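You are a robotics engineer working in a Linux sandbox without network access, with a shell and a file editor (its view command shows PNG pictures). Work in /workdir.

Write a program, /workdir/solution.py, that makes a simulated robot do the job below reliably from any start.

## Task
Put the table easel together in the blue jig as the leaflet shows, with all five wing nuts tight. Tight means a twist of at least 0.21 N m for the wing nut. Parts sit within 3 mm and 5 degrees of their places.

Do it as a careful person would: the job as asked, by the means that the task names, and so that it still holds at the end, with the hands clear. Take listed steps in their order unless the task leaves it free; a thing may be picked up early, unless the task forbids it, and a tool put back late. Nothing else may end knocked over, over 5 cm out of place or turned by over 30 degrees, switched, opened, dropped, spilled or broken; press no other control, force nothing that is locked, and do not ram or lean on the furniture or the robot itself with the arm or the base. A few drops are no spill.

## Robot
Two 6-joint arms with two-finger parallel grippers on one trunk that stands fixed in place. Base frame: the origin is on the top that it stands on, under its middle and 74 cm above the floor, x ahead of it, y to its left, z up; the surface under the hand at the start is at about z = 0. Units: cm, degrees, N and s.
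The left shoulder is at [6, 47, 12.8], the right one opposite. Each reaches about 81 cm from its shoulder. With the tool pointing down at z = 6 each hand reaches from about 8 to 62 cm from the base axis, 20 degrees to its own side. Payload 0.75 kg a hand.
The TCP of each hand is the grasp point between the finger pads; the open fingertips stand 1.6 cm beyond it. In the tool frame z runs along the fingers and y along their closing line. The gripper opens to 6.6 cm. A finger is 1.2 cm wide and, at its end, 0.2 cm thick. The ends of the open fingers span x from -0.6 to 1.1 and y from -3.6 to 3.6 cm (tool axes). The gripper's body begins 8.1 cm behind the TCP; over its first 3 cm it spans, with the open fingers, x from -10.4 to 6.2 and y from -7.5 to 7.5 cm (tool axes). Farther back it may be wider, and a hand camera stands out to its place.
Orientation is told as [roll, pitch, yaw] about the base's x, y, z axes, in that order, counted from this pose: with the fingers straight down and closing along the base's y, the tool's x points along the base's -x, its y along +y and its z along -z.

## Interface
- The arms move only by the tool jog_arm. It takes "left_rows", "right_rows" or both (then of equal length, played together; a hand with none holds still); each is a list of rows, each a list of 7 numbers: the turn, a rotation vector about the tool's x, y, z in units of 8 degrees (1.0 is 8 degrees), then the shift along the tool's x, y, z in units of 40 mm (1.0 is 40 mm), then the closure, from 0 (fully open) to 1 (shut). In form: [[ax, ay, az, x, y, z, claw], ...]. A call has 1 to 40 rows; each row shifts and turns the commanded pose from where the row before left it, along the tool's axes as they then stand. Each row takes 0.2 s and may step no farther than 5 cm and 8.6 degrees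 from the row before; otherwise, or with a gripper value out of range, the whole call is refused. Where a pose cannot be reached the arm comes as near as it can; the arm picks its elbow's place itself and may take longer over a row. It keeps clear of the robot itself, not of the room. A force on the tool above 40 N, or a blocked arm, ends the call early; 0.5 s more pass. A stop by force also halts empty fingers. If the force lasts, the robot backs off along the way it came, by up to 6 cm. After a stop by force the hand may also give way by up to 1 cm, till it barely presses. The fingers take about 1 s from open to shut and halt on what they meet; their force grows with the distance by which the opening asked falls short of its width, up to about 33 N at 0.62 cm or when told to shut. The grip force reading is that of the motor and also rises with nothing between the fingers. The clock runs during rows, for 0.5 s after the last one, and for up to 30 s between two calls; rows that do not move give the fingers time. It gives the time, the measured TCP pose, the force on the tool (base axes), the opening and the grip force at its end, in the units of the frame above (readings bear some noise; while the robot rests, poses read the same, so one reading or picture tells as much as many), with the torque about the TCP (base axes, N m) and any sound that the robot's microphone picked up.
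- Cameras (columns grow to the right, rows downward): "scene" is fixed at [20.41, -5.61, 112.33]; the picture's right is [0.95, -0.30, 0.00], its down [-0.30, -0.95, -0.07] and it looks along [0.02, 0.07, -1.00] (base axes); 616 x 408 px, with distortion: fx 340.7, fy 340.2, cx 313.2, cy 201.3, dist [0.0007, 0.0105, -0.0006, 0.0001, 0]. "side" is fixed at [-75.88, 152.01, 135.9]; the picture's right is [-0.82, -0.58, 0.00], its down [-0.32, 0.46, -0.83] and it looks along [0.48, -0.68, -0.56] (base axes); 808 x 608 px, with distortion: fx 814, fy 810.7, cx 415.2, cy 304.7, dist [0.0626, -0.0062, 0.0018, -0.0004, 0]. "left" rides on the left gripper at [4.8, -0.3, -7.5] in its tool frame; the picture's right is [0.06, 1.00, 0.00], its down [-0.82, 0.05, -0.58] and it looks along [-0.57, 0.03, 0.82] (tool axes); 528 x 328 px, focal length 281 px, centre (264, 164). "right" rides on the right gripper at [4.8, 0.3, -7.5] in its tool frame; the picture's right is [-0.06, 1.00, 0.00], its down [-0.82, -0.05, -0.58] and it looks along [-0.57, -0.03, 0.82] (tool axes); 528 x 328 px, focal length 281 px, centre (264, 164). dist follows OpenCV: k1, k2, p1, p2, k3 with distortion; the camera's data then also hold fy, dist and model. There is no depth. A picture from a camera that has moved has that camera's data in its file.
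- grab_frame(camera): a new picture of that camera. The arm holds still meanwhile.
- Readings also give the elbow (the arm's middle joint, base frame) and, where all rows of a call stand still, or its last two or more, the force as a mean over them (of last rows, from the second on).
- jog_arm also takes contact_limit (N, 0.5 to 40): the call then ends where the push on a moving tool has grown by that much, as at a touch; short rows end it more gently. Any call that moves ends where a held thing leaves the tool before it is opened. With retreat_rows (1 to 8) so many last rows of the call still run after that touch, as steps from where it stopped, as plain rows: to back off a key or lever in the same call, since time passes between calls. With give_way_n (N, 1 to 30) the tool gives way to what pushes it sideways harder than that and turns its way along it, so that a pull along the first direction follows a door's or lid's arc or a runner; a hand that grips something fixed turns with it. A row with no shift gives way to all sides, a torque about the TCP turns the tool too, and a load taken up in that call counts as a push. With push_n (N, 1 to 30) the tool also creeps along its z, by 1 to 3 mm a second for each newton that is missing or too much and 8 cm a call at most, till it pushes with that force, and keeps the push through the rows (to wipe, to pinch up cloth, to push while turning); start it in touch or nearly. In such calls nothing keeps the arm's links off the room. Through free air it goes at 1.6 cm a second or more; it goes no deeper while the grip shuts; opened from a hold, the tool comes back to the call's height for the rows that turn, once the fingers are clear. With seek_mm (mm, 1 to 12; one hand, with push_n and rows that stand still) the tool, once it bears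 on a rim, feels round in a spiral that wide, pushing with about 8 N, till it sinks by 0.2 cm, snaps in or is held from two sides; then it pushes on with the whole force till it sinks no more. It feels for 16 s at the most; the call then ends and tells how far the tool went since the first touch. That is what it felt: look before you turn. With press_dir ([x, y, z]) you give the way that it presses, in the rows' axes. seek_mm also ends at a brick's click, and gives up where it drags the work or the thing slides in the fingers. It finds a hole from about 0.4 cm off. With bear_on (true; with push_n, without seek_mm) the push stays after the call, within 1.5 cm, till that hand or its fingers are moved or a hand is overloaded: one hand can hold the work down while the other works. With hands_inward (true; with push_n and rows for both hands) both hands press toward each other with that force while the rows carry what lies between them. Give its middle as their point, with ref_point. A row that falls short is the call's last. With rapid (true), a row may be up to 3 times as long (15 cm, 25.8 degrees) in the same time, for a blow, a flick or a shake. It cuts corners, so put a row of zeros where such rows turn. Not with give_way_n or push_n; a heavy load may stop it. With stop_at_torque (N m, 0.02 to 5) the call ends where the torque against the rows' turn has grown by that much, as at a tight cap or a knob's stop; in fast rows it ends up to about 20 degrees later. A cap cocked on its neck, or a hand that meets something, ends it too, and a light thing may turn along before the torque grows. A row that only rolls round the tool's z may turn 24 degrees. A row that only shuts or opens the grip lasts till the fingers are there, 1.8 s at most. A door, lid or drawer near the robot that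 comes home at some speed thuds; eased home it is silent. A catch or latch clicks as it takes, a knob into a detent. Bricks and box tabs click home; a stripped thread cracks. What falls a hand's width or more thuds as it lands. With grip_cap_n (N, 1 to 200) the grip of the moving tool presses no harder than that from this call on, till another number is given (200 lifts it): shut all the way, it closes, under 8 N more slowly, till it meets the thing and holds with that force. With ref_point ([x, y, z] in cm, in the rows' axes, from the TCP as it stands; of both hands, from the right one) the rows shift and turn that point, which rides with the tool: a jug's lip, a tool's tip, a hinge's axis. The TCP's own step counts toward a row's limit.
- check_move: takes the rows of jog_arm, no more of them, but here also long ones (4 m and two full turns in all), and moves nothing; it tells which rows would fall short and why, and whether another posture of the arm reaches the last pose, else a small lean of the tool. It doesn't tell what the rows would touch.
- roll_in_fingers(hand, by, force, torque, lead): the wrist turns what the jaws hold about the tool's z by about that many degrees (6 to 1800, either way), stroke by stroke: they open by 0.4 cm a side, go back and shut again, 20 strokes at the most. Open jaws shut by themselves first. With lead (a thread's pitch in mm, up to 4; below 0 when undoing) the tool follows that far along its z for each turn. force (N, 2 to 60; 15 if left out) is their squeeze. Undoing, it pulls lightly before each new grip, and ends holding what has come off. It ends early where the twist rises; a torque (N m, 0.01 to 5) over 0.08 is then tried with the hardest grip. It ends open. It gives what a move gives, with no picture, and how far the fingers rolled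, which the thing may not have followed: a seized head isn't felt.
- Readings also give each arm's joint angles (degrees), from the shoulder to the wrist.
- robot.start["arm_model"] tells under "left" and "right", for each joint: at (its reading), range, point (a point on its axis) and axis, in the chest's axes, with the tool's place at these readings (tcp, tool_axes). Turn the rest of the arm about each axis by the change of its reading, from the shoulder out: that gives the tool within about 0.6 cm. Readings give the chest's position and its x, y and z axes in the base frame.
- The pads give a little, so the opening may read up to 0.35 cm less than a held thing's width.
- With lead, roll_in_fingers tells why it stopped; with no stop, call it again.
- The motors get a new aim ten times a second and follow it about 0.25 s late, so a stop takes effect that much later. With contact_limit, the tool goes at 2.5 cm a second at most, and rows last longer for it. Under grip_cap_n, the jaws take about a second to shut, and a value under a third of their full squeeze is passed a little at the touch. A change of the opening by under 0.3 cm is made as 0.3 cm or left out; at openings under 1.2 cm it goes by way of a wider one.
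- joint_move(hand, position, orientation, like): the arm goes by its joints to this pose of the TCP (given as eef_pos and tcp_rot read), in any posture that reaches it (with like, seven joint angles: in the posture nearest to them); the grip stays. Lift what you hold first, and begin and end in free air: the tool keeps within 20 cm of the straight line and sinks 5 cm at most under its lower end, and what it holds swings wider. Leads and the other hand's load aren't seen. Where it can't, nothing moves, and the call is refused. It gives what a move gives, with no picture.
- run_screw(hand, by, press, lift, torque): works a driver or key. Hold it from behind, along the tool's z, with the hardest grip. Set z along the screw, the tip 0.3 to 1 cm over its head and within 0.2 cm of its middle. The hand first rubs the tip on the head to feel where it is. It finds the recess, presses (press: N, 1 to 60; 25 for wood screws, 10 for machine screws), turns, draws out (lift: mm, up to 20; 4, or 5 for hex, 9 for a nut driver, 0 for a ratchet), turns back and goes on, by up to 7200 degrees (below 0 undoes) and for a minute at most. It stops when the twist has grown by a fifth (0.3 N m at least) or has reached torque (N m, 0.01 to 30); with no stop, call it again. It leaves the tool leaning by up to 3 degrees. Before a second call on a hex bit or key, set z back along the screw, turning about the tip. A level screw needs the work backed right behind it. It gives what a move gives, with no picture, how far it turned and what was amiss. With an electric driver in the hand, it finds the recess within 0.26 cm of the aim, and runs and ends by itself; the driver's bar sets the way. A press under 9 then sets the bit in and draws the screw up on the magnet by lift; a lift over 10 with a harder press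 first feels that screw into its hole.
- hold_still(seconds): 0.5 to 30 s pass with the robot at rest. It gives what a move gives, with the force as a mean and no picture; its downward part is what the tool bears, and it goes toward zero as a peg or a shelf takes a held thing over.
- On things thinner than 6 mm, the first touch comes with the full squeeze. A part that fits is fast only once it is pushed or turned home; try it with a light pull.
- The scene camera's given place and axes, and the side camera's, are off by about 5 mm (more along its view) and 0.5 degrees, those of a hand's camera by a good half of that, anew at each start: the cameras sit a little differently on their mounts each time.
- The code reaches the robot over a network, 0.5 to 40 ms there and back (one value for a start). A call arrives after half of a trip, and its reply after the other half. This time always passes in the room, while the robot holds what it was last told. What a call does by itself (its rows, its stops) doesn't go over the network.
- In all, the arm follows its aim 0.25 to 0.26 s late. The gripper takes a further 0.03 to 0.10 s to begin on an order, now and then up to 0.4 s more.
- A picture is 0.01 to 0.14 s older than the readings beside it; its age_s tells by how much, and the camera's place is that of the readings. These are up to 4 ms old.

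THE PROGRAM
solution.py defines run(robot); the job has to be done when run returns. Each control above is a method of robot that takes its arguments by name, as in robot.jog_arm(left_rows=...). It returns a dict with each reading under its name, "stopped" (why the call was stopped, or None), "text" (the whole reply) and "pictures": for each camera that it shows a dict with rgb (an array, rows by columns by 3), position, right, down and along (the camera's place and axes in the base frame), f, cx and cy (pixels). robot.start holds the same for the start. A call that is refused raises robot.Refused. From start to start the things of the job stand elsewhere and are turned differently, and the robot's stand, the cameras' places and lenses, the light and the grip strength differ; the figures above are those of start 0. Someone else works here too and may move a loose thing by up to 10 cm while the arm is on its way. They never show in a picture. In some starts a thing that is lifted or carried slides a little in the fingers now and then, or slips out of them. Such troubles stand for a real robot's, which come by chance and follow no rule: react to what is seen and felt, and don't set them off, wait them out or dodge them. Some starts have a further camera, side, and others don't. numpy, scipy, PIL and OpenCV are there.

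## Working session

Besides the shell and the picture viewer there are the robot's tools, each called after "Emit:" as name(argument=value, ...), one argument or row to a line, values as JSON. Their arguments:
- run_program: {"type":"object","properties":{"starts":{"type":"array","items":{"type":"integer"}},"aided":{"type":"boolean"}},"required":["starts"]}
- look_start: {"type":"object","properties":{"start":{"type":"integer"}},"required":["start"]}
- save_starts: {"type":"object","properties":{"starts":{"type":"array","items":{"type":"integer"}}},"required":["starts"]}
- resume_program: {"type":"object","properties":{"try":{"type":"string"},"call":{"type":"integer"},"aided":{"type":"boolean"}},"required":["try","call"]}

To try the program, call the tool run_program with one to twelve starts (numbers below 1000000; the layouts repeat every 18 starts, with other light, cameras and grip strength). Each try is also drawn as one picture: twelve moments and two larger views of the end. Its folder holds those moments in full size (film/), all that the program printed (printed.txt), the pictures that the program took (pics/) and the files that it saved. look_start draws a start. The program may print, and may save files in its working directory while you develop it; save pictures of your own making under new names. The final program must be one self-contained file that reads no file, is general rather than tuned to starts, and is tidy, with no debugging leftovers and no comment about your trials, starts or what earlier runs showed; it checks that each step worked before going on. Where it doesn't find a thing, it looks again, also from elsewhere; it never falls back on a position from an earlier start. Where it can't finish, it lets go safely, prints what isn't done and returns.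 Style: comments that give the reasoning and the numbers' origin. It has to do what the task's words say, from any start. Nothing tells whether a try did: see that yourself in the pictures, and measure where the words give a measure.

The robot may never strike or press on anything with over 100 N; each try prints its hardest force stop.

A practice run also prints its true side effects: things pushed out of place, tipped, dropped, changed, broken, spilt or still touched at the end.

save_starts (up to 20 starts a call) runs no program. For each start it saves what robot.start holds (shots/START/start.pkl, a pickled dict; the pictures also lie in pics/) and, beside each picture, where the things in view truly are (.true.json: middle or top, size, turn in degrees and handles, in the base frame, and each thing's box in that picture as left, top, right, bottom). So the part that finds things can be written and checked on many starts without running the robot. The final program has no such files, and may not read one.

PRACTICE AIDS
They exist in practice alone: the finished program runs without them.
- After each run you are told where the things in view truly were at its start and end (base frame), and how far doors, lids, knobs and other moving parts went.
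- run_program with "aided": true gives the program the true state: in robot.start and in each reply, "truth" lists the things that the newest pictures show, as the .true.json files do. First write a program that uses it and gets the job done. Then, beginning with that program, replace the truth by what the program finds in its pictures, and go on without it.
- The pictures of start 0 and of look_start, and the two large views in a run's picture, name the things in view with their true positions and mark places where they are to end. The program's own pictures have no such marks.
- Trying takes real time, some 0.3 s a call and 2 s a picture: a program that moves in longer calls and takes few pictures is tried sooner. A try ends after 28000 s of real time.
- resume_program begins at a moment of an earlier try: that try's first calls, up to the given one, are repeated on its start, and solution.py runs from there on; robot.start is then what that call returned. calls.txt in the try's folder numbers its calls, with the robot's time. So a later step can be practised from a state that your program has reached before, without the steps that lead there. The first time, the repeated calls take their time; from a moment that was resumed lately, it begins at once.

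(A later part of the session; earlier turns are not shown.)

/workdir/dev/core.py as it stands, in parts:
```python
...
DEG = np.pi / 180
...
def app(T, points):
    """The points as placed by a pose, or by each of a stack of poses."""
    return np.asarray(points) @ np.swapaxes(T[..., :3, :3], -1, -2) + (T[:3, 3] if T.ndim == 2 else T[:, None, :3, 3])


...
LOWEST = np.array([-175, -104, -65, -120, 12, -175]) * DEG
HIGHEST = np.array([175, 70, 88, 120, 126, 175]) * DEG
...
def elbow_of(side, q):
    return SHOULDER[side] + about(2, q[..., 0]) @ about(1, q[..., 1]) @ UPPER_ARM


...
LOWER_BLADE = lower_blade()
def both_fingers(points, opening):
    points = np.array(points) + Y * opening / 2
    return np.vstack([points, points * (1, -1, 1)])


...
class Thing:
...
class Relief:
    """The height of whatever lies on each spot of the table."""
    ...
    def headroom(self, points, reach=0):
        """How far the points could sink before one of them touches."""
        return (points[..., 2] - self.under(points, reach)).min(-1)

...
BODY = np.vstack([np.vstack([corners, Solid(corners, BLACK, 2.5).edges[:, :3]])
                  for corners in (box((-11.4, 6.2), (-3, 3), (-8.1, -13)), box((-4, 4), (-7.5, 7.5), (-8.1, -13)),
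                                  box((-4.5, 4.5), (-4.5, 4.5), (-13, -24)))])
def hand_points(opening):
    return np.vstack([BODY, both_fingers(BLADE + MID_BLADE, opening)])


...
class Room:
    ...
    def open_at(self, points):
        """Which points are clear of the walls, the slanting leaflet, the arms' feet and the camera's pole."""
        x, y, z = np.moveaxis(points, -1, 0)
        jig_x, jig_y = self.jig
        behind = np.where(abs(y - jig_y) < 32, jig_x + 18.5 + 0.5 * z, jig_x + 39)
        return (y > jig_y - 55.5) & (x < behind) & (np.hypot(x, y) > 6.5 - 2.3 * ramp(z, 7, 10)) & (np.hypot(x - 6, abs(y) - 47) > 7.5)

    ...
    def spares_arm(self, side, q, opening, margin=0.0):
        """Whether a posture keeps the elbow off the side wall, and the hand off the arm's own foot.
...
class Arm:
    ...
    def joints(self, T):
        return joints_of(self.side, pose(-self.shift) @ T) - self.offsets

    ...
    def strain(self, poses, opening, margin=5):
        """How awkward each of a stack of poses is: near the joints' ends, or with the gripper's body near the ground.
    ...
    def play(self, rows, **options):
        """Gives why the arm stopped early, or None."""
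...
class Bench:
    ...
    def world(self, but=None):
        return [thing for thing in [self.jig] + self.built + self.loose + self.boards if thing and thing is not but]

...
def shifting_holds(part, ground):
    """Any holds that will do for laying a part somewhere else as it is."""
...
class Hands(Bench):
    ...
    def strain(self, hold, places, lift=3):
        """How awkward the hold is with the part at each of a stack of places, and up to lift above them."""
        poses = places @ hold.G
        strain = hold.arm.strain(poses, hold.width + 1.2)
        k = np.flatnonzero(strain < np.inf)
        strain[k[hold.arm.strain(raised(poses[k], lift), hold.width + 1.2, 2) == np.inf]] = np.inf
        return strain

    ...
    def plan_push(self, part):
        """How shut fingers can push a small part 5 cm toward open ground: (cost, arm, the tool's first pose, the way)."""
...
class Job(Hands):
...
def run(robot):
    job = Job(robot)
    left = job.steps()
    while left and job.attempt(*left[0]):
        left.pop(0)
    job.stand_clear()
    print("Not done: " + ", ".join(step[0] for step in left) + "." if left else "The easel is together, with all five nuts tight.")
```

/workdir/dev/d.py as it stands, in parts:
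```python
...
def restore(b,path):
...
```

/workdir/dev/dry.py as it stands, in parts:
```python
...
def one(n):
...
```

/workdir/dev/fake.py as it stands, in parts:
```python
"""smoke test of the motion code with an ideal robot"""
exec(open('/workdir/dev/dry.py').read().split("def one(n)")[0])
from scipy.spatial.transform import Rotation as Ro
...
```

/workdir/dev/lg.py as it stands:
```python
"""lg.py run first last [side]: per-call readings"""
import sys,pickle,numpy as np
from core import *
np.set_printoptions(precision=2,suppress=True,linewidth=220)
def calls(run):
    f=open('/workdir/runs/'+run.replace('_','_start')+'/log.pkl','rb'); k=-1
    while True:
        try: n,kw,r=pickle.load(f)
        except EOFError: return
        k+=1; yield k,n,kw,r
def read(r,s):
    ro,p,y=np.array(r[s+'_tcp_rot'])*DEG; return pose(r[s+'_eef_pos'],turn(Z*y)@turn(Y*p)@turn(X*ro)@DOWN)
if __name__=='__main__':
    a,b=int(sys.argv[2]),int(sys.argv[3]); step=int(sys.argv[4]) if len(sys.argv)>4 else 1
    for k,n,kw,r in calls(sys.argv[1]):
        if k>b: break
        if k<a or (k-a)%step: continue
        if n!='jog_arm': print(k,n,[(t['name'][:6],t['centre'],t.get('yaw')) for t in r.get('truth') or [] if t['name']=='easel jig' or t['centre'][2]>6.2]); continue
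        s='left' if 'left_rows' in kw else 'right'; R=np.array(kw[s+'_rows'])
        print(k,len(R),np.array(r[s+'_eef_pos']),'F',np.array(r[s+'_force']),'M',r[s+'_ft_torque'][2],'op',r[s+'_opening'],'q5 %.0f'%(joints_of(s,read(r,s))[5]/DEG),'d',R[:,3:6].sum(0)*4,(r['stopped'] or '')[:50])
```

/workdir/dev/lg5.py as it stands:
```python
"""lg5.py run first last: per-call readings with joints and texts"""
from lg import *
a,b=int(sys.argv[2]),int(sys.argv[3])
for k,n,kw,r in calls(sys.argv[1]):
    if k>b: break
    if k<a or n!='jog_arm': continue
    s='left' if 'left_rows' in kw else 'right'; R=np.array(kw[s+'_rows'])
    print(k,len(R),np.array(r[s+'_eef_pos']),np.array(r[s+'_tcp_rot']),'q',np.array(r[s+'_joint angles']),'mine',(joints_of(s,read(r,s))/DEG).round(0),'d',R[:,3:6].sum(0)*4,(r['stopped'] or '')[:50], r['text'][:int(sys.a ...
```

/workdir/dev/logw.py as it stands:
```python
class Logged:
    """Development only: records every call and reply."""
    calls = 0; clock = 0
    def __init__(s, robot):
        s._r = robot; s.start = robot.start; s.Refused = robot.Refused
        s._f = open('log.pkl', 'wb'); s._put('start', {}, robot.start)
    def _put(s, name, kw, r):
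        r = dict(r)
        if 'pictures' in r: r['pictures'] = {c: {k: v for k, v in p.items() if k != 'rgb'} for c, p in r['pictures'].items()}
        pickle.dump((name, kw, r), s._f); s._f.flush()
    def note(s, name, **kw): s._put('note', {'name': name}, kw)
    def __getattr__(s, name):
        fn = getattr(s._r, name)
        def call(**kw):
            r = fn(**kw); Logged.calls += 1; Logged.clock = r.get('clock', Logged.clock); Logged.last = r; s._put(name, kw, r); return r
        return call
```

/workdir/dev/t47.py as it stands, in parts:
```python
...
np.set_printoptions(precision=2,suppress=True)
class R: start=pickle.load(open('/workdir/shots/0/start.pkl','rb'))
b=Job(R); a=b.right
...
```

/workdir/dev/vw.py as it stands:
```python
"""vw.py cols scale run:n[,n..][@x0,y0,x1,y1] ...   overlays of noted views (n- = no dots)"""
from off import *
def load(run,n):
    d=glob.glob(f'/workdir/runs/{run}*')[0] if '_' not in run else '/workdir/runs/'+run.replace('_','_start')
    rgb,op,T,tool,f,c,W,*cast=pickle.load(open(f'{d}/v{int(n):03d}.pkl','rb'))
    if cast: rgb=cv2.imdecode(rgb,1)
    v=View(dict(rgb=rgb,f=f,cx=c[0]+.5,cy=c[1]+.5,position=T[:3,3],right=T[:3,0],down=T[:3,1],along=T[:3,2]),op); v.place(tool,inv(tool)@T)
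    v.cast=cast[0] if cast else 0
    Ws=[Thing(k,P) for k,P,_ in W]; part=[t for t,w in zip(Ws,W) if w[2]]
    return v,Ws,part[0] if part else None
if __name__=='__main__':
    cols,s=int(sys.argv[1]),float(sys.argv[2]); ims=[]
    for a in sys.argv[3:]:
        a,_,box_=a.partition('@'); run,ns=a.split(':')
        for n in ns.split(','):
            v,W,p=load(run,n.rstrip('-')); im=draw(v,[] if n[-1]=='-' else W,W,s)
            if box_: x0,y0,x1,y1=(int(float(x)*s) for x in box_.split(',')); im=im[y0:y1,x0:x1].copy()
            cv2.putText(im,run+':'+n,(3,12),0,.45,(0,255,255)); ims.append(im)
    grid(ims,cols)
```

View /workdir/runs/035_start199/film.png

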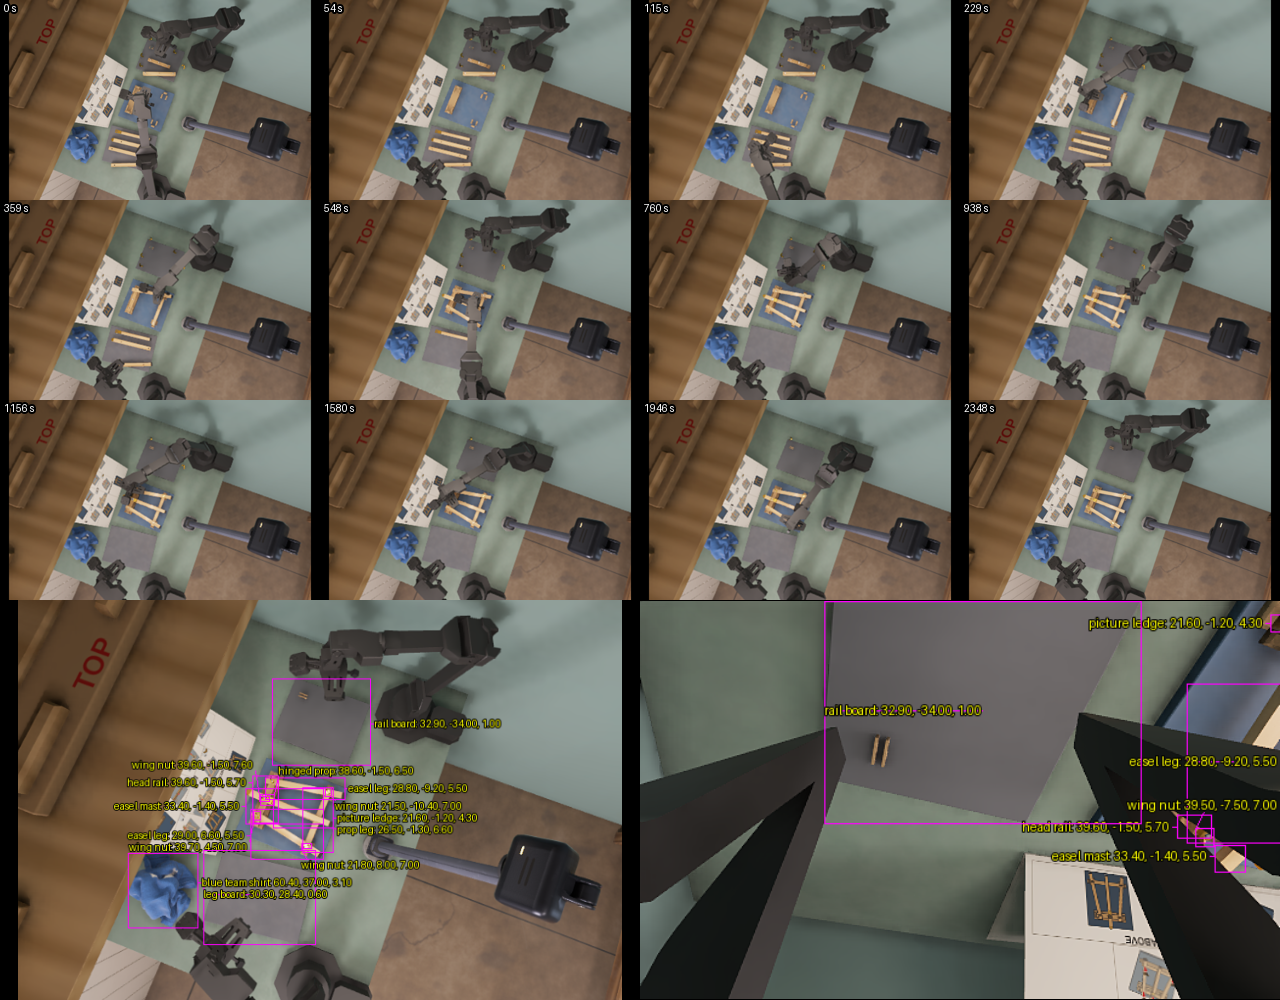

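```bash
cd /workdir && grep -n -E "nut\?|TROUBLE|shift|plan|lumps" runs/035_start198/notes.txt | sed -n '12,60p' | cut -c1-210; cd dev; python lg5.py 035_198 1436 1446 | cut -c1-220; cat dry.py; cat e9.py
```

```text
110:[686|806s] shift nut arm=right cost=2.42 at=-0.00,1.37,1.47 lean=30.00 then=53.02 rest=32.00 to=38.00,-28.00,2.18 w=3.20 open=5.00
114:[725|864s] nut? nut #79 rating=2.48 score=0.85 rest=0.05 p=37.85,-27.39,1.95 tilt=0.03 roll=0.01 tr=[37.3,-27.3,2.0]y-1.0t0
115:[725|864s] plan nut arm=right cost=0.00 at=0.10,0.00,1.67 lean=0.03 then=0.00 rest=0.00 to=22.23,-10.91,7.58 w=1.36 open=3.16
130:[794|963s] TROUBLE step=the ledge's right nut why=practice: break off
144:[868|1095s] nut? nut #91 rating=2.28 score=0.83 rest=0.03 p=47.04,-34.79,1.60 tilt=124.36 roll=12.42 tr=[46.4,-34.7,1.5]y21.0t125
145:[868|1095s] shift nut arm=right cost=0.81 at=0.27,-0.81,0.24 lean=0.00 then=0.00 rest=124.36 to=40.00,-32.00,1.98 w=3.13 open=4.93
149:[903|1148s] nut? nut #94 rating=2.44 score=0.73 rest=0.01 p=40.88,-30.78,1.63 tilt=112.10 roll=3.33 tr=[40.3,-30.7,1.6]y-147.0t115
150:[903|1148s] shift nut arm=right cost=2.11 at=0.07,-1.34,1.47 lean=25.00 then=55.15 rest=32.00 to=38.00,-32.00,2.18 w=3.20 open=5.00
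154:[941|1206s] nut? nut #97 rating=2.46 score=0.91 rest=0.04 p=37.87,-31.55,1.97 tilt=1.23 roll=0.53 tr=[37.3,-31.5,2.0]y4.0t0
155:[941|1206s] plan nut arm=right cost=0.00 at=-0.10,0.00,1.67 lean=1.23 then=0.00 rest=0.00 to=40.20,-7.21,7.58 w=1.36 open=3.16
178:[1043|1384s] nut? nut #105 rating=2.47 score=0.76 rest=0.01 p=17.91,-38.33,0.53 tilt=116.89 roll=1.01 tr=[17.3,-38.3,0.5]y-91.0t115
179:[1043|1384s] TROUBLE step=the middle nut why=no hand can take the nut as it lies
180:[1051|1401s] lumps at=33,-46,0 27,-46,0 18,-38,0
181:[1055|1410s] nut? nut #107 rating=2.06 score=0.80 rest=0.00 p=33.17,-46.04,0.97 tilt=66.58 roll=28.76 tr=[32.6,-46.1,0.9]y153.0t71
182:[1055|1410s] shift nut arm=right cost=6.18 at=0.48,1.17,1.72 lean=30.00 then=30.00 rest=66.58 to=34.00,-42.00,2.04 w=2.76 open=3.96
186:[1096|1466s] nut? nut #110 rating=2.43 score=0.67 rest=0.05 p=34.25,-41.26,1.61 tilt=114.96 roll=0.01 tr=[33.7,-41.2,1.6]y131.0t115
187:[1096|1466s] shift nut arm=right cost=2.34 at=0.00,1.37,1.48 lean=30.00 then=52.96 rest=32.00 to=34.00,-38.00,2.18 w=3.20 open=5.00
191:[1136|1523s] nut? nut #113 rating=2.49 score=0.88 rest=0.08 p=33.95,-37.38,1.95 tilt=0.03 roll=0.03 tr=[33.4,-37.4,2.0]y-4.0t0
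192:[1136|1523s] plan nut arm=right cost=0.41 at=0.05,0.00,1.72 lean=4.03 then=4.00 rest=0.00 to=40.32,-1.21,8.18 w=1.36 open=3.16
220:[1245|1709s] nut? nut #124 rating=2.54 score=0.80 rest=0.02 p=26.83,-46.21,0.88 tilt=74.62 roll=28.00 tr=[26.2,-46.3,0.9]y-125.0t74
221:[1245|1709s] shift nut arm=right cost=4.29 at=0.03,-0.78,1.30 lean=0.00 then=0.00 rest=74.62 to=34.00,-42.00,1.96 w=1.97 open=3.77
225:[1290|1769s] nut? nut #127 rating=2.52 score=0.66 rest=0.00 p=33.63,-41.19,1.60 tilt=114.99 roll=0.01 tr=[33.1,-41.2,1.6]y-137.0t115
226:[1290|1769s] shift nut arm=right cost=2.33 at=0.00,1.37,1.47 lean=30.00 then=52.99 rest=32.00 to=34.00,-38.00,2.18 w=3.20 open=5.00
230:[1333|1830s] nut? nut #130 rating=2.55 score=0.91 rest=0.00 p=33.99,-37.29,1.96 tilt=0.06 roll=-0.01 tr=[33.4,-37.3,2.0]y5.0t0
231:[1333|1830s] plan nut arm=right cost=0.63 at=0.05,0.00,1.72 lean=3.99 then=4.00 rest=0.00 to=22.64,8.43,7.58 w=1.36 open=3.16
257:[1442|2019s] TROUBLE step=the head rail's left nut why=the left arm was stopped: out of reach
258:[1455|2044s] nut? nut #138 rating=2.43 score=0.74 rest=0.02 p=17.94,-38.33,0.52 tilt=116.88 roll=0.64 tr=[17.3,-38.3,0.5]y-91.0t115
259:[1455|2044s] TROUBLE step=the head rail's left nut why=no hand can take the nut as it lies
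260:[1463|2060s] lumps at=18,-38,0
261:[1467|2071s] nut? nut #140 rating=2.50 score=0.79 rest=0.05 p=17.93,-38.34,0.53 tilt=116.06 roll=1.59 tr=[17.3,-38.3,0.5]y-91.0t115
262:[1467|2071s] TROUBLE step=the head rail's left nut why=no hand can take the nut as it lies
263:[1475|2088s] lumps at=18,-38,0
264:[1479|2098s] nut? nut #142 rating=2.58 score=0.79 rest=0.02 p=17.93,-38.33,0.53 tilt=115.00 roll=-0.02 tr=[17.3,-38.3,0.5]y-91.0t115
265:[1479|2098s] TROUBLE step=the head rail's left nut why=no hand can take the nut as it lies
266:[1487|2115s] lumps at=18,-38,0
267:[1491|2125s] nut? nut #144 rating=2.48 score=0.78 rest=0.04 p=17.93,-38.33,0.52 tilt=116.17 roll=0.28 tr=[17.3,-38.3,0.5]y-91.0t115
268:[1491|2125s] TROUBLE step=the head rail's left nut why=no hand can take the nut as it lies
269:[1499|2141s] lumps at=18,-38,0
270:[1503|2153s] nut? nut #146 rating=2.48 score=0.69 rest=0.01 p=17.92,-38.31,0.53 tilt=114.98 roll=0.02 tr=[17.3,-38.3,0.5]y-91.0t115
271:[1503|2153s] TROUBLE step=the head rail's left nut why=no hand can take the nut as it lies
272:[1511|2170s] lumps at=18,-38,0
273:[1515|2180s] nut? nut #148 rating=2.46 score=0.77 rest=0.05 p=17.94,-38.33,0.53 tilt=117.17 roll=0.85 tr=[17.3,-38.3,0.5]y-91.0t115
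274:[1515|2180s] TROUBLE step=the head rail's left nut why=no hand can take the nut as it lies
1437 16 [24.    4.32 11.86] [  2.1 -10.2 119.8] q [ 67.2  36.9   0.   56.3   9.4  82.4 -53.7] mine [ 67.  37. -33.   9.  82. -54.] d [-0.31 -5.43  0.04]  
1439 19 [ 29.07 -35.91  24.02] [ 1.2  2.1 22. ] q [ 24.6 -18.1   0.  106.6   1.3  93.6   2.6] mine [ 25. -18.  17.   1.  94.   3.] d [ 31.16 -13.39 -14.68]  
1440 27 [ 9.11 34.23 10.64] [-16.6  -5.4 166.6] q [  79.3  -26.7    0.   141.5   -2.    82.5 -114.4] mine [-79. -27.  52.   2.  83. 114.] d [ -4.97 -11.19  14.  ]  
1442 28 [ 3.53 35.09 10.38] [  -2.    17.8 -117.2] q [104.7 -28.2   0.  143.2  -1.8  82.9 -11.7] mine [-105.  -28.   53.    2.   83.   12.] d [-0.39 -6.92 -0.19]  
1443 1 [ 3.53 35.11 10.37] [  -2.    17.9 -117.2] q [104.7 -28.2   0.  143.2  -1.8  82.9 -11.7] mine [-105.  -28.   53.    2.   83.   12.] d [0. 0. 0.]  
1444 6 [ 3.63 35.57 12.98] [  -2.2   18.8 -117.2] q [104.8 -30.9   0.  139.8  -1.8  89.9 -11.7] mine [-105.  -31.   50.    2.   90.   12.] d [ 0.92 -0.1  -2.85]  
1445 16 [26.65  6.22 30.82] [  9.8   0.6 -98.4] q [ 66.9  21.6   0.   44.9  -9.2 108.7 -34.9] mine [-67.  21. -45.   9. 109.  35.] d [-16.9   32.27 -18.95]  
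"""offline planning check with true layouts"""
import os,sys,json,pickle,time
os.environ['OMP_NUM_THREADS']='1'; os.chdir('/tmp')
exec(open('/workdir/dev/core.py').read()); exec(open('/workdir/dev/logw.py').read()); exec(open('/workdir/dev/d.py').read())
cv2.setNumThreads(1)
OUT=[]
def note(what,part=None,view=None,fit=None,**kw):
    if what=='plan': OUT.append(f"{part.kind[:3]}:{kw['arm'][0]}{kw['cost']:.1f}/{kw['lean']:.0f}")
    elif what=='shift': OUT.append(f"({kw['arm'][0]}{kw['cost']:.1f} w{kw['w']:.1f} {kw['lean']:.0f}>{kw['then']:.0f} r{kw['rest']:.0f}@{kw['to'][0]:.0f},{kw['to'][1]:.0f})")
    elif what=='route': OUT.append(f"!{kw['faults']}{kw['why']}")
def make(n):
    class Rb: start=pickle.load(open(f'/workdir/shots/{n}/start.pkl','rb'))
    b=Job(Rb); T=layout_truth(n)
    j=[t for t in T if t['name']=='easel jig'][0]; b.jig=Thing('jig',level(*j['centre'][:2],0)); b.room.jig=b.jig.T[:2,3]
    th=true_things(T,b.jig.T); b.boards=[t for t in th if 'board' in t.kind]; b.loose=[t for t in th if 'board' not in t.kind]
    for t in b.loose:
        if t.kind=='washer': t.T=level(*t.T[:3,3],heading((bd:=[x for x in b.boards if x.kind=='rail board'][0]).T[:3,0])); bd.T=moved(bd.T,(t.middle-app(bd.T,STAND))*(1,1,0))
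        if t.kind=='nut': t.T=raised(t.T,-Relief(b.boards).headroom(t.corners))
    return b
def one(n):
    b=make(n); t0=time.time(); OUT.clear()
    def locate(kind,avoid):
        P=[t for t in b.loose if t.kind==kind]
        if not P: raise KeyError(kind)
        return min(P,key=lambda t:norm(t.middle-b.jig.middle)+100*sum(norm(t.middle-p)<2 for p in avoid))
    for a in b.arms:
        def follow(aims,a=a): a.aim=a.read=aims[-1]
        a.follow=follow; a.play=lambda *a,**k:None
    def pick(part,hold):
        a=b.use(hold.arm); a.gape=hold.opening; a.travel(raised(part.T@hold.G,4.5),CARRY+3); b.forget(part); b.hold=hold; a.gape=0
    def lay(goal):
        b.carry(raised(goal,2)); p=b.part; p.T=goal; b.loose.append(p)
        if tilt(goal)<45: p.T=level(*p.T[:2,3],p.corners[:,2].min(),heading(p.T[:3,0]))
        elif p.kind=='nut':
            z=p.corners[:,2].min(); p.T=level(*p.T[:3,3],heading(p.T[:3,0]))@pose(R=turn(X*115*DEG*np.sign(goal[2,1]))); p.T=raised(p.T,z-p.corners[:,2].min())
    def push(part,arm,T,way): OUT.append(f'PUSH{way.round(1)}lean{180-tilt(T):.0f}'); part.T=moved(part.T,way*.7)
    def inspect(arm,kind,seat): b.part.T=b.jig.T@seat; b.built.append(b.part)
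    b.locate=locate; b.pick=pick; b.lay=lay; b.examine=lambda p:p; b.locate_washer=lambda:b.part; b.set_down=lambda s,d:b.carry(raised(b.jig.T@s,d+2.6)); b.let_go=lambda l:None; b.inspect=inspect; b.screw=lambda *a:0; b.swing=lambda p:0; b.push=push
    for name,step,*args in b.steps()[4:]:
        try: step(*args)
        except (Trouble,KeyError) as e:
            OUT.append(f'<<{e}>>')
            if b.part in b.loose: OUT.append(str(b.part.middle.round(1))+f't{tilt(b.part.T):.0f}'); b.forget(b.part)
    return f'{n} '+' '.join(OUT)+f' {time.time()-t0:.0f}s'
if __name__=='__main__':
    from multiprocessing import Pool
    for s in Pool(2).imap(one,[int(x) for x in sys.argv[1:]] or range(18)): print(s,flush=True)
def main(b,robot):
    for st in b.steps()[:2]: b.attempt(*st)
    def one(place,to):
        b.last_seen.pop('nut',0)
        old=b.locate
        def locate(kind,avoid):
            P=[t for t in b.loose if t.kind in('nut','lump') and norm(t.middle[:2]-place)<8]
            p=b.examine(min(P,key=lambda t:norm(t.middle[:2]-place)))
            if not p: raise Trouble('none')
            return p
        b.locate=locate
        b.fetch('nut',[level(*to,PLATE,yaw) for yaw in AROUND])
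        b.lay(b.hold.goal)
    for place,to in(((17.5,-38.3),(26,-8)),((26.6,-46.2),(30,-8)),((32.8,-46),(30,-2))):
        b.attempt('nut',one,np.array(place),to)
        if Logged.clock>700: break
    b.stand_clear()
```

```bash
cd /workdir/dev && cat > t48.py <<'EOF'
exec(open('/workdir/dev/dry.py').read().split("def one(n)")[0])
def load(run,ck,v):
    class Rb: start=pickle.load(open('/workdir/shots/0/start.pkl','rb'))
    b=Job(Rb); D='/workdir/runs/'+run.replace('_','_start'); restore(b,f'{D}/ck_{ck}.pkl')
    W=pickle.load(open(f'{D}/v{v:03d}.pkl','rb'))[6]
    part=[Thing(k,T) for k,T,p in W if p][0]
    b.loose=[part]+[Thing(k,T) for k,T,p in W if not p and k in('lump','nut') and T[2,3]<4]
    return b,part
if __name__=='__main__':
    b,part=load('035_198',11,138); a=b.right
    print(part.T,part.middle,a.offsets/DEG,a.shift,[(t.kind,t.T[:3,3]) for t in b.boards+b.loose])
    relief=Relief(b.world(part)); ground=0
    H=shifting_holds(part,0); print(len(H))
    from collections import Counter
    C=Counter()
    for h in H:
        T=part.T@h.G; q=a.joints(T[None])[0]; play=np.minimum(q-LOWEST,HIGHEST-q)/DEG
        why=('fingers' if relief.headroom(app(T,both_fingers(LOWER_BLADE,h.width+.8)))<-.12 else 'joint%d'%play.argmin() if play.min()<5 else 'wall' if not b.room.open_at(app(T,hand_points(h.width+1.2))).all()
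             else 'elbow' if elbow_of('right',q)[1]<b.room.jig[1]-50.4 else 'foot' if not b.room.spares_arm('right',q,h.width+1.2,.2) else 'body' if relief.headroom(app(T,BODY),1)<.7 else 'ok' if b.strain(replace(h,arm=a),part.T[None])[0]<np.inf else 'lifted')
        C[why,h.cost>=7]+=1
    print(C); print(b.plan_push(part)); print(b.room.jig)
EOF
python t48.py; python vw.py 1 2 035_198:138
```

```text
[[  0.02   0.45   0.89  17.16]
 [  1.    -0.02  -0.01 -38.32]
 [  0.01   0.89  -0.45   0.91]
 [  0.     0.     0.     1.  ]] [ 17.94 -38.33   0.52] [ 0.01 -0.5   0.15 -0.22 -1.85  1.85] [ 0.    0.   -0.18] [('rail board', array([ 32.87, -34.13,  -0.03])), ('leg board', array([33.04, 34.25, -0.  ])), ('nut', array([ 17.16, -38.32,   0.91]))]
836
Counter({('fingers', True): 549, ('fingers', False): 216, ('wall', True): 61, ('joint2', True): 10})
None
[31.24 -1.71]<string>:58: DeprecationWarning: Pickle, copy, and deepcopy support will be removed from itertools in Python 3.14.
```

View /workdir/v/a.png

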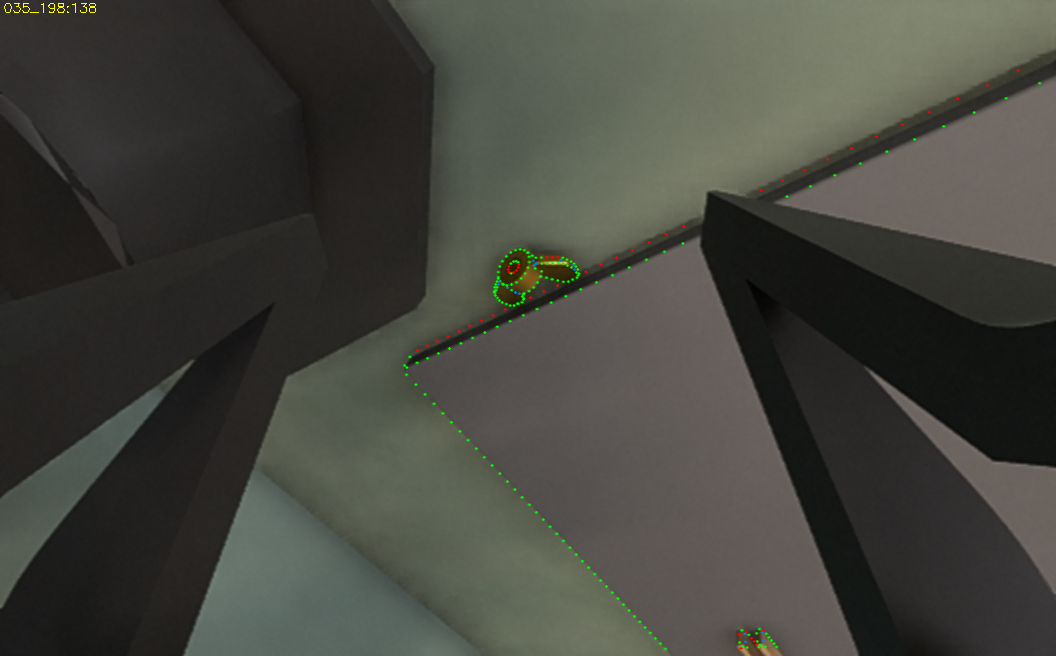

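```bash
cd /workdir && cat src/20_shapes.py
```

```text
# ------------------------------------------------------------------ shapes
# Every thing is a set of convex solids, each of one material. Sizes were
# measured by fitting these models to hand-camera pictures from many sides.

TABLE, WOOD, BLUE, GREY, BLACK, BRASS, STEEL, HOLE = range(8)
COLOURS = [(105, 115, 92), (205, 160, 105), (75, 100, 130), (95, 85, 85),
           (40, 38, 38), (150, 105, 30), (140, 140, 140), (45, 30, 20)]


class Solid:
    """A convex solid: its faces as planes, and points along its edges.

    An edge point is a row of place, tangent, the two faces' normals, and a
    flag for the shallow edges of round things, which show only in outline."""

    def __init__(self, corners, material, step=0.35, shallow=25):
        corners = np.array(corners, float)
        hull = ConvexHull(corners)
        self.material = material
        self.corners = corners[hull.vertices]
        self.middle = self.corners.mean(0)
        self.radius = norm(self.corners - self.middle).max()
        self.planes = hull.equations[np.unique(np.round(hull.equations, 4) + 0.0, axis=0, return_index=True)[1]]
        edges = []
        for face, (ends, neighbours) in enumerate(zip(hull.simplices, hull.neighbors)):
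            for k, other in enumerate(neighbours):
                n1, n2 = hull.equations[face, :3], hull.equations[other, :3]
                if other > face and n1 @ n2 < 0.9999:
                    a, b = corners[ends[k - 1]], corners[ends[k - 2]]
                    n = max(1, round(norm(b - a) / step))
                    edges += [[*(a + (b - a) * (i + 0.5) / n), *unit(b - a), *n1, *n2, n1 @ n2 > np.cos(shallow * DEG)]
                              for i in range(n)]
        self.edges = np.array(edges, float)

    def depth_along(self, eye, rays):
        """Where each ray from the eye enters the solid; infinite for those that miss."""
        slope = rays @ self.planes[:, :3].T
        t = -(self.planes[:, :3] @ eye + self.planes[:, 3]) / np.where(slope == 0, 1e-9, slope)
        enter, leave = np.where(slope < 0, t, 0).max(1), np.where(slope >= 0, t, np.inf).min(1)
        return np.where(leave - enter > 0.03, enter, np.inf)

    def distance(self, points):
        """How far outside the solid the points lie (a little short of it off edges); negative inside."""
        return (points @ self.planes[:, :3].T + self.planes[:, 3]).max(-1)


class Shape:
    """Solids, and round holes given as (x, z of the mouth, radius, +1 or -1 as it faces up or down)."""

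    def __init__(self, solids, holes=()):
        self.solids = solids
        a = np.arange(12) * 30 * DEG
        c, s, o = np.cos(a), np.sin(a), np.zeros(12)
        rims = [np.stack([x + r * c, r * s, z + o, -s, c, o, o, o, up + o, o, o, up + o, o], 1)
                for x, z, r, up in holes]
        self.edges = np.vstack([solid.edges for solid in solids] + rims)
        self.owner = np.concatenate([np.full(len(solid.edges), k) for k, solid in enumerate(solids)]
                                    + [np.full(12, -1)] * len(rims))
        self.material = np.array([solid.material for solid in solids] + [HOLE])[self.owner]
        self.corners = np.vstack([solid.corners for solid in solids])
        self.middle = (self.corners.min(0) + self.corners.max(0)) / 2
        self.radius = norm(self.corners - self.middle).max()


def box(xs, ys, zs):
    return [(x, y, z) for x in xs for y in ys for z in zs]


def disc(x, z, r, n=16):
    return [(x + r * np.cos(a), r * np.sin(a), z) for a in np.arange(n) * 2 * np.pi / n]


def peg(x, foot, length, r, material=STEEL):
    top = foot + length
    return Solid(disc(x, foot, r) + disc(x, top - 0.1, r) + disc(x, top, r - 0.1), material)


def bar(half_length, half_width, height, bevel=0.2):
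    """A rail's wood, with its rounded long edges."""
    xs = -half_length, half_length
    return Solid(box(xs, (-half_width, half_width), (bevel, height - bevel))
                 + box(xs, (bevel - half_width, half_width - bevel), (0, height)), WOOD, shallow=50)


def through(x, thickness, r):
    return [(x, thickness, r, 1), (x, 0, r, -1)]


# The jig's x runs from the ledge's seat to the head rail's; the origin is
# under the middle of its plate.
PLATE, RISER = 1.6, 3.8              # heights of the two seats
LEDGE_X, HEAD_X = -9.0, 9.0
LEDGE_HEIGHT, RAIL_HEIGHT = 3.4, 1.2
LEDGE_STUD, HEAD_STUD = 9.2, 6.0     # the outer studs' distance from the middle
STUD, LONG_STUD, DOWEL = 1.9, 2.5, 1.0
SLAT, LEAF = 1.1, 0.3                # thickness of legs and mast, and of the prop's brass leaf
BOARD, STAND = 1.1, (9, -6, 1.9)      # the boards' thickness; the top of the washer's stand on the rail board
OPEN = 6.6


def jig_shape():
    def guide(xs, ys, z):
        xs, ys = sorted(xs), sorted(ys)
        return Solid(box(xs, ys, (z, z + 0.7))
                     + box((xs[0] + 0.2, xs[1] - 0.2), (ys[0] + 0.2, ys[1] - 0.2), (z + 0.9,)), WOOD)

    solids = [Solid(box((-15, 15), (-13.5, 13.5), (0.15, PLATE)), BLUE, 0.6),
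              Solid(box((HEAD_X - 2.4, HEAD_X + 2.4), (-9.5, 9.5), (PLATE, RISER)), WOOD)]
    for x, z, half_width, half_length in ((HEAD_X, RISER, 1.14, 8.1), (LEDGE_X, PLATE, 1.04, 11.08)):
        for s in (1, -1):
            cheek = s * (half_length - 3.55), s * (half_length - 0.55)
            solids += [guide((x + t * half_width, x + t * (half_width + 1.12)), cheek, z) for t in (1, -1)]
            solids.append(guide((x - 1.2, x + 1.2), (s * half_length, s * (half_length + 1.12)), z))
    return Shape(solids)


NUT_BODY, WING_TIP = 0.68, (1.6, 1.22)      # the body's height and radius; a wing's outermost point
WASHER, WASHER_RADIUS = 0.3, 0.9


def nut_shape():
    wing = [(0.43, 0.79), (0.72, 0.15), (1.45, 0.7), WING_TIP, (1.48, 1.75), (0.93, 1.76)]
    solids = [Solid(disc(0, 0, NUT_BODY, 20) + disc(0, NUT_BODY, NUT_BODY, 20), BRASS, 0.2)]
    solids += [Solid([(s * x, y, z) for x, z in wing for y in (-0.12, 0.12)], BRASS, 0.2) for s in (1, -1)]
    return Shape(solids, through(0, NUT_BODY, 0.23))


# One finger in the tool frame, its y counted from the pad: a tapering blade and a round knuckle.
TIP, TIP_X = 1.67, 0.33              # a fingertip's edge lies this far along the tool's z; its middle, along x
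FINGERTIP = box((TIP_X - 0.48, TIP_X + 0.48), (0.01, 0.25), (TIP,))
MID_BLADE = box((-1.95, 1.79), (0.51, 2.44), (-3.27,))
BLADE = FINGERTIP + box((2.04,), (0.6, 3.0), (-4.5,)) + box((-2.95, 1.0), (0.78, 3.6), (-6,))
KNUCKLE = [(x, y, z) for y in (0.65, 2.6) for x, z in
           ((1.9, -3.9), (2.4, -4.3), (2.6, -4.8), (2.6, -5.4), (2.3, -5.8), (1.5, -6.6), (1.0, -4.3), (0, -7))]


def lower_blade():
    """Points all over the lowest 5 cm of a finger, for checking what it would touch."""
    tip, root = np.array(FINGERTIP), np.array(MID_BLADE)
    rings = np.concatenate([tip + share * (root - tip) for share in (0, 0.1, 0.2, 0.35, 0.5, 0.75, 1)])
    rings = rings.reshape(-1, 2, 2, 3)
    return np.vstack([rings[:, 0] + share * (rings[:, 1] - rings[:, 0]) for share in np.linspace(0, 1, 5)]).reshape(-1, 3)


LOWER_BLADE = lower_blade()


def both_fingers(points, opening):
    points = np.array(points) + Y * opening / 2
    return np.vstack([points, points * (1, -1, 1)])


def finger_shape(opening):
    return Shape([Solid(corners, BLACK, 5) for piece in (BLADE, KNUCKLE) for corners in np.split(both_fingers(piece, opening), 2)])


def blade_outline():
    """The straight part of the open fingers' outline, which shows where the camera sits on the hand."""
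    solids = [Solid(corners, BLACK, 0.15) for corners in np.split(both_fingers(FINGERTIP + MID_BLADE, OPEN), 2)]
    for solid in solids:
        solid.edges = solid.edges[solid.edges[:, 2] > -2.2]
        solid.edges[:, 12] = 1
    return Shape(solids)


# Rails run along their own x, studs up. Slats have their origin under the
# hole that goes on the head rail, and reach along -x to the ledge.
LEG_HOLE, MAST_HOLE, BORE = -18.28, -18.0, 0.35
SHAPES = {
    "jig": jig_shape(),
    "head rail": Shape([bar(8, 1.1, RAIL_HEIGHT), peg(0, RAIL_HEIGHT, LONG_STUD, 0.25)]
                       + [peg(x, RAIL_HEIGHT, STUD, 0.25) for x in (-HEAD_STUD, HEAD_STUD)]),
    "ledge": Shape([bar(11, 1, LEDGE_HEIGHT), peg(0, LEDGE_HEIGHT, DOWEL, 0.28, WOOD)]
                   + [peg(x, LEDGE_HEIGHT, STUD, 0.25) for x in (-LEDGE_STUD, LEDGE_STUD)]),
    "leg": Shape([Solid(box((-22.92, 2.2), (-1, 1), (0, SLAT)), WOOD), Solid(box((-23.88, -22.92), (-1, 1), (0, SLAT)), BLACK)],
                 through(0, SLAT, BORE) + through(LEG_HOLE, SLAT, BORE)),
    "mast": Shape([Solid(box((-19.3, 5.3), (-1.1, 1.1), (0, SLAT)), WOOD),
                   Solid(box((5.3, 5.9), (-1.1, 1.1), (0, SLAT)) + box((6.9,), (-0.12, 0.12), (0.2, 1)), BRASS)],
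                  through(0, SLAT, BORE) + through(MAST_HOLE, SLAT, BORE)),
    "prop": Shape([Solid(box((-22.2, -3.2), (-0.9, 0.9), (0, 0.9)), WOOD),
                   Solid(box((-23.15, -22.2), (-0.9, 0.9), (0, 0.9)), BLACK),
                   Solid(box((-3.1, 1), (-1, 1), (0, LEAF)), BRASS)], through(0, LEAF, 0.31)),
    "washer": Shape([Solid(disc(0, 0, WASHER_RADIUS, 24) + disc(0, WASHER, WASHER_RADIUS, 24), STEEL, 0.2)],
                    through(0, WASHER, 0.3)),
    "nut": nut_shape(),
    "lump": Shape([Solid(disc(0, 0, 1.5) + disc(0, 1.6, 1.5), BRASS)]),      # what may be a nut, seen from afar
    "rail board": Shape([Solid(box((-14, 14), (-11.5, 11.5), (0, BOARD)), GREY, 0.6)]
                        + [Solid(box((7.5, 10.5), (y - 0.15, y + 0.15), (BOARD, STAND[2])), WOOD) for y in (-6.45, -5.55)]),
    "leg board": Shape([Solid(box((-15.5, 15.5), (-11.5, 11.5), (0, BOARD)), GREY, 0.6)]),
}


class Thing:
    def __init__(self, kind, T, shape=None):
        self.kind, self.T, self.shape = kind, T, shape or SHAPES[kind]

    @property
    def middle(self):
        return app(self.T, self.shape.middle)

    @property
    def corners(self):
        return app(self.T, self.shape.corners)

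    def distance(self, points):
        own = app(inv(self.T), points)
        return np.min([solid.distance(own) for solid in self.shape.solids], 0)


class Relief:
    """The height of whatever lies on each spot of the table."""
    LOW, CELL, CELLS = np.array([-15, -75]), 0.2, np.array([500, 750])

    def __init__(self, things):
        self.maps = {0: np.zeros(self.CELLS, np.float32)}
        solids = [app(thing.T, solid.corners) for thing in things for solid in thing.shape.solids]
        for corners in sorted(solids, key=lambda corners: corners[:, 2].max()):
            cells = (corners[:, :2] - self.LOW)[:, ::-1] / self.CELL * 8
            cv2.fillConvexPoly(self.maps[0], cv2.convexHull(cells.astype(np.int32)), corners[:, 2].max(), shift=3)

    def under(self, points, reach=0):
        """The greatest height within reach of each point; with a negative reach, the least."""
        if reach not in self.maps:
            around = cv2.getStructuringElement(cv2.MORPH_ELLIPSE, (2 * round(abs(reach) / self.CELL) + 1,) * 2)
            self.maps[reach] = (cv2.dilate if reach > 0 else cv2.erode)(self.maps[0], around)
        cells = np.clip(np.round((points[..., :2] - self.LOW) / self.CELL), 0, self.CELLS - 1).astype(int)
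        return self.maps[reach][cells[..., 0], cells[..., 1]]

    def headroom(self, points, reach=0):
        """How far the points could sink before one of them touches."""
        return (points[..., 2] - self.under(points, reach)).min(-1)
```

```bash
cd /workdir && f(){ grep -n -B$3 -A$4 "$2" runs/035_start$1/notes.txt | cut -c1-200; echo; }; f 200 "leg is not in its seat" 9 3; f 204 "prop is not in its seat" 9 16;  f 214 "prop is not in its seat" 7 14
```

```text
47-[259|343s] held leg 1.00/54 #35 marks=1.00 G=-0.06,-0.03,-0.12,0.00,-0.53,0.09
48-[270|352s] held leg 0.98/50 #36 marks=1.00 G=-0.01,-0.00,-0.08,0.01,-0.32,-0.00
49-[282|363s] lowered leg short=1.89 miss=-0.11,-0.15,-1.89,-0.43,0.69,0.14 force=3.80,4.50,13.10 pressed=0.54
50-[284|365s] held leg 0.98/49 #37 marks=1.00 G=-0.01,0.03,0.08,0.02,0.31,-0.11
51-[296|375s] held leg 0.96/50 #38 marks=0.90 G=-0.01,-0.00,0.02,0.01,0.06,0.00
52-[317|394s] lowered leg short=0.05 miss=-0.11,-0.01,-0.05,-0.53,0.39,0.02 force=0.50,1.10,9.10 pressed=0.30
53-[318|394s] held leg 0.90/42 #39 marks=0.71 G=0.01,0.01,-0.01,0.00,0.05,-0.03
54-[318|394s] home? leg off=0.08,0.03,-0.16 tr=[33.8,-14.5,5.6]y-80.0t0
55-[324|404s] measured leg #41 score=0.92 gap=-0.04,0.02,0.07,0.75,0.96,0.23 second=#40 tr=[33.8,-14.5,5.6]y-80.0t0
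56:[324|404s] TROUBLE step=the right leg why=the leg is not in its seat
57-[332|415s] still? leg rating=0.94 moved=0.04
58-[332|415s] lumps at=48,-24,0 46,-25,0
59-[332|415s] plan leg arm=right cost=0.00 at=-15.45,0.00,1.92 lean=1.22 then=0.00 rest=0.00 to=33.27,-14.37,5.55 w=2.00 open=3.80

79-[458|545s] held prop 0.83/65 #55 marks=0.69 G=0.03,0.00,0.03,-0.01,0.68,-0.10
80-[473|558s] lowered prop short=0.65 miss=0.01,0.15,-0.65,1.01,0.39,-0.11 force=6.20,-11.20,8.50 pressed=1.49
81-[475|560s] held prop 0.82/76 #56 marks=0.55 G=-0.07,0.07,-0.36,0.02,-1.81,-0.38
82-[486|570s] held prop 0.81/70 #57 marks=0.61 G=0.04,-0.00,-0.04,0.05,-0.21,-0.00
83-[500|583s] lowered prop short=0.57 miss=-0.14,0.16,-0.57,0.56,0.57,-0.15 force=3.90,-8.80,12.40 pressed=0.79
84-[502|584s] held prop 0.75/73 #58 marks=0.39 G=0.01,0.02,-0.36,0.03,-1.89,-0.10
85-[512|593s] held prop 0.79/67 #59 marks=0.72 G=0.10,-0.00,-0.05,0.03,-0.42,0.03
86-[530|610s] lowered prop short=0.08 miss=-0.08,0.04,-0.08,0.51,0.47,-0.41 force=4.20,-8.20,9.40 pressed=0.43
87-[536|622s] measured prop #61 score=0.95 gap=-0.10,0.08,0.47,-0.42,-1.89,0.56 second=#60 tr=None
88:[536|622s] TROUBLE step=the prop why=the prop is not in its seat
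89-[544|635s] still? prop rating=0.81 moved=0.03
90-[544|635s] plan prop arm=right cost=0.00 at=-9.67,0.00,1.92 lean=1.94 then=0.00 rest=0.00 to=28.40,-1.19,6.55 w=1.80 open=3.60
91-[547|642s] hover prop 0.84/56 #62 marks=0.78 moved=-0.03,-0.09,-0.02
92-[564|658s] gripped prop short=0.03 opening=1.68 miss=-0.01,-0.01,0.03,0.08,0.34,-0.07 pressed=0.00 F=3.00
93-[567|661s] held prop 0.73/64 #63 marks=0.50 G=-0.02,-0.00,0.06,0.01,0.31,-0.01
94-[573|666s] held prop 0.81/58 #64 marks=0.65 G=-0.07,-0.01,0.13,0.04,0.91,0.06
95-[591|682s] lowered prop short=0.60 miss=-0.06,-0.12,-0.60,-1.09,0.39,0.23 force=5.00,11.50,8.40 pressed=1.11
96-[593|684s] held prop 0.80/64 #65 marks=0.55 G=-0.14,-0.02,-0.62,0.03,-3.19,0.15
97-[606|695s] held prop 0.78/59 #66 marks=0.59 G=0.02,-0.00,-0.01,0.03,-0.15,-0.00
98-[622|710s] lowered prop short=0.11 miss=-0.01,0.00,-0.11,-0.54,0.15,-0.10 force=2.90,5.80,15.00 pressed=0.49
99-[628|719s] measured prop #68 score=0.79 gap=-0.11,0.03,0.05,-0.03,-0.77,0.41 second=#67 tr=None
100-[628|719s] CHECKPOINT 6 
101-[632|728s] washer? washer #70 scores=0.95,1.00 a=43.49,-39.41,2.06 b=43.59,-39.32,2.06 second=#69
102-[632|728s] plan washer arm=right cost=0.16 at=0.19,0.00,1.47 lean=8.00 then=8.00 rest=0.00 to=39.48,-1.03,6.55 w=1.80 open=3.60
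103-[634|732s] hover washer #71 score=0.84 moved=0.03,-0.11,0.00
104-[651|748s] gripped washer short=-0.02 opening=1.68 miss=0.02,-0.00,0.11,0.08,0.22,0.27 pressed=0.00 F=2.70

75-[427|517s] held prop 0.72/88 #52 marks=0.55 G=-0.04,0.02,0.04,-0.05,0.53,-0.14
76-[443|532s] lowered prop short=0.67 miss=0.02,0.17,-0.67,0.89,0.30,0.12 force=3.70,-13.80,8.10 pressed=1.39
77-[445|534s] held prop 0.75/102 #53 marks=0.59 G=-0.27,-0.01,-0.51,0.10,-3.10,0.19
78-[452|539s] held prop 0.69/71 #54 marks=0.55 G=-0.01,-0.00,-0.01,0.02,-0.07,-0.01
79-[452|539s] held prop 0.70/71 #55 marks=0.55 G=-0.01,-0.00,-0.01,0.02,-0.07,-0.01
80-[466|552s] lowered prop short=0.44 miss=-0.09,0.13,-0.44,0.19,0.79,0.24 force=3.20,-13.50,10.80 pressed=0.87
81-[472|563s] measured prop #57 score=0.84 gap=-0.22,-0.18,1.29,-0.12,-3.78,-0.37 second=#56 tr=None
82:[472|563s] TROUBLE step=the prop why=the prop is not in its seat
83-[481|578s] still? prop rating=0.94 moved=0.11
84-[481|578s] plan prop arm=right cost=0.00 at=-9.67,0.00,1.92 lean=3.78 then=0.00 rest=0.00 to=34.40,-7.18,6.55 w=1.80 open=3.60
85-[483|584s] hover prop 0.85/71 #58 marks=0.65 moved=0.07,-0.02,0.00
86-[499|599s] gripped prop short=0.02 opening=1.68 miss=0.12,0.13,0.10,0.37,-0.14,-0.36 pressed=0.05 F=-0.50
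87-[502|602s] held prop 0.86/77 #59 marks=0.77 G=-0.17,0.07,0.01,0.03,0.37,-0.39
88-[510|608s] held prop 0.75/59 #60 marks=0.71 G=-0.02,-0.02,0.05,0.05,0.45,0.09
89-[529|625s] lowered prop short=0.04 miss=-0.16,0.05,-0.04,-0.41,0.09,-0.21 force=3.20,3.30,11.20 pressed=0.27
90-[535|634s] measured prop #62 score=0.79 gap=-0.03,-0.08,0.00,-0.28,0.20,-0.07 second=#61 tr=None
91-[535|634s] CHECKPOINT 6 
92-[539|642s] washer? washer #64 scores=0.89,0.95 a=47.86,-45.76,2.04 b=47.92,-45.58,2.04 second=#63
93-[539|642s] plan washer arm=right cost=0.04 at=0.33,0.00,1.37 lean=0.00 then=0.00 rest=0.00 to=45.48,-7.28,6.55 w=1.80 open=3.60
94-[541|646s] hover washer #65 score=0.87 moved=0.03,-0.03,0.00
95-[556|659s] gripped washer short=0.04 opening=1.68 miss=0.05,0.02,-0.03,-0.32,-0.07,0.03 pressed=0.00 F=2.90
96-[559|666s] held washer 0.67/24 #66 marks=0.68 G=0.01,0.00,-0.02,0.00,-0.54,-0.00
```

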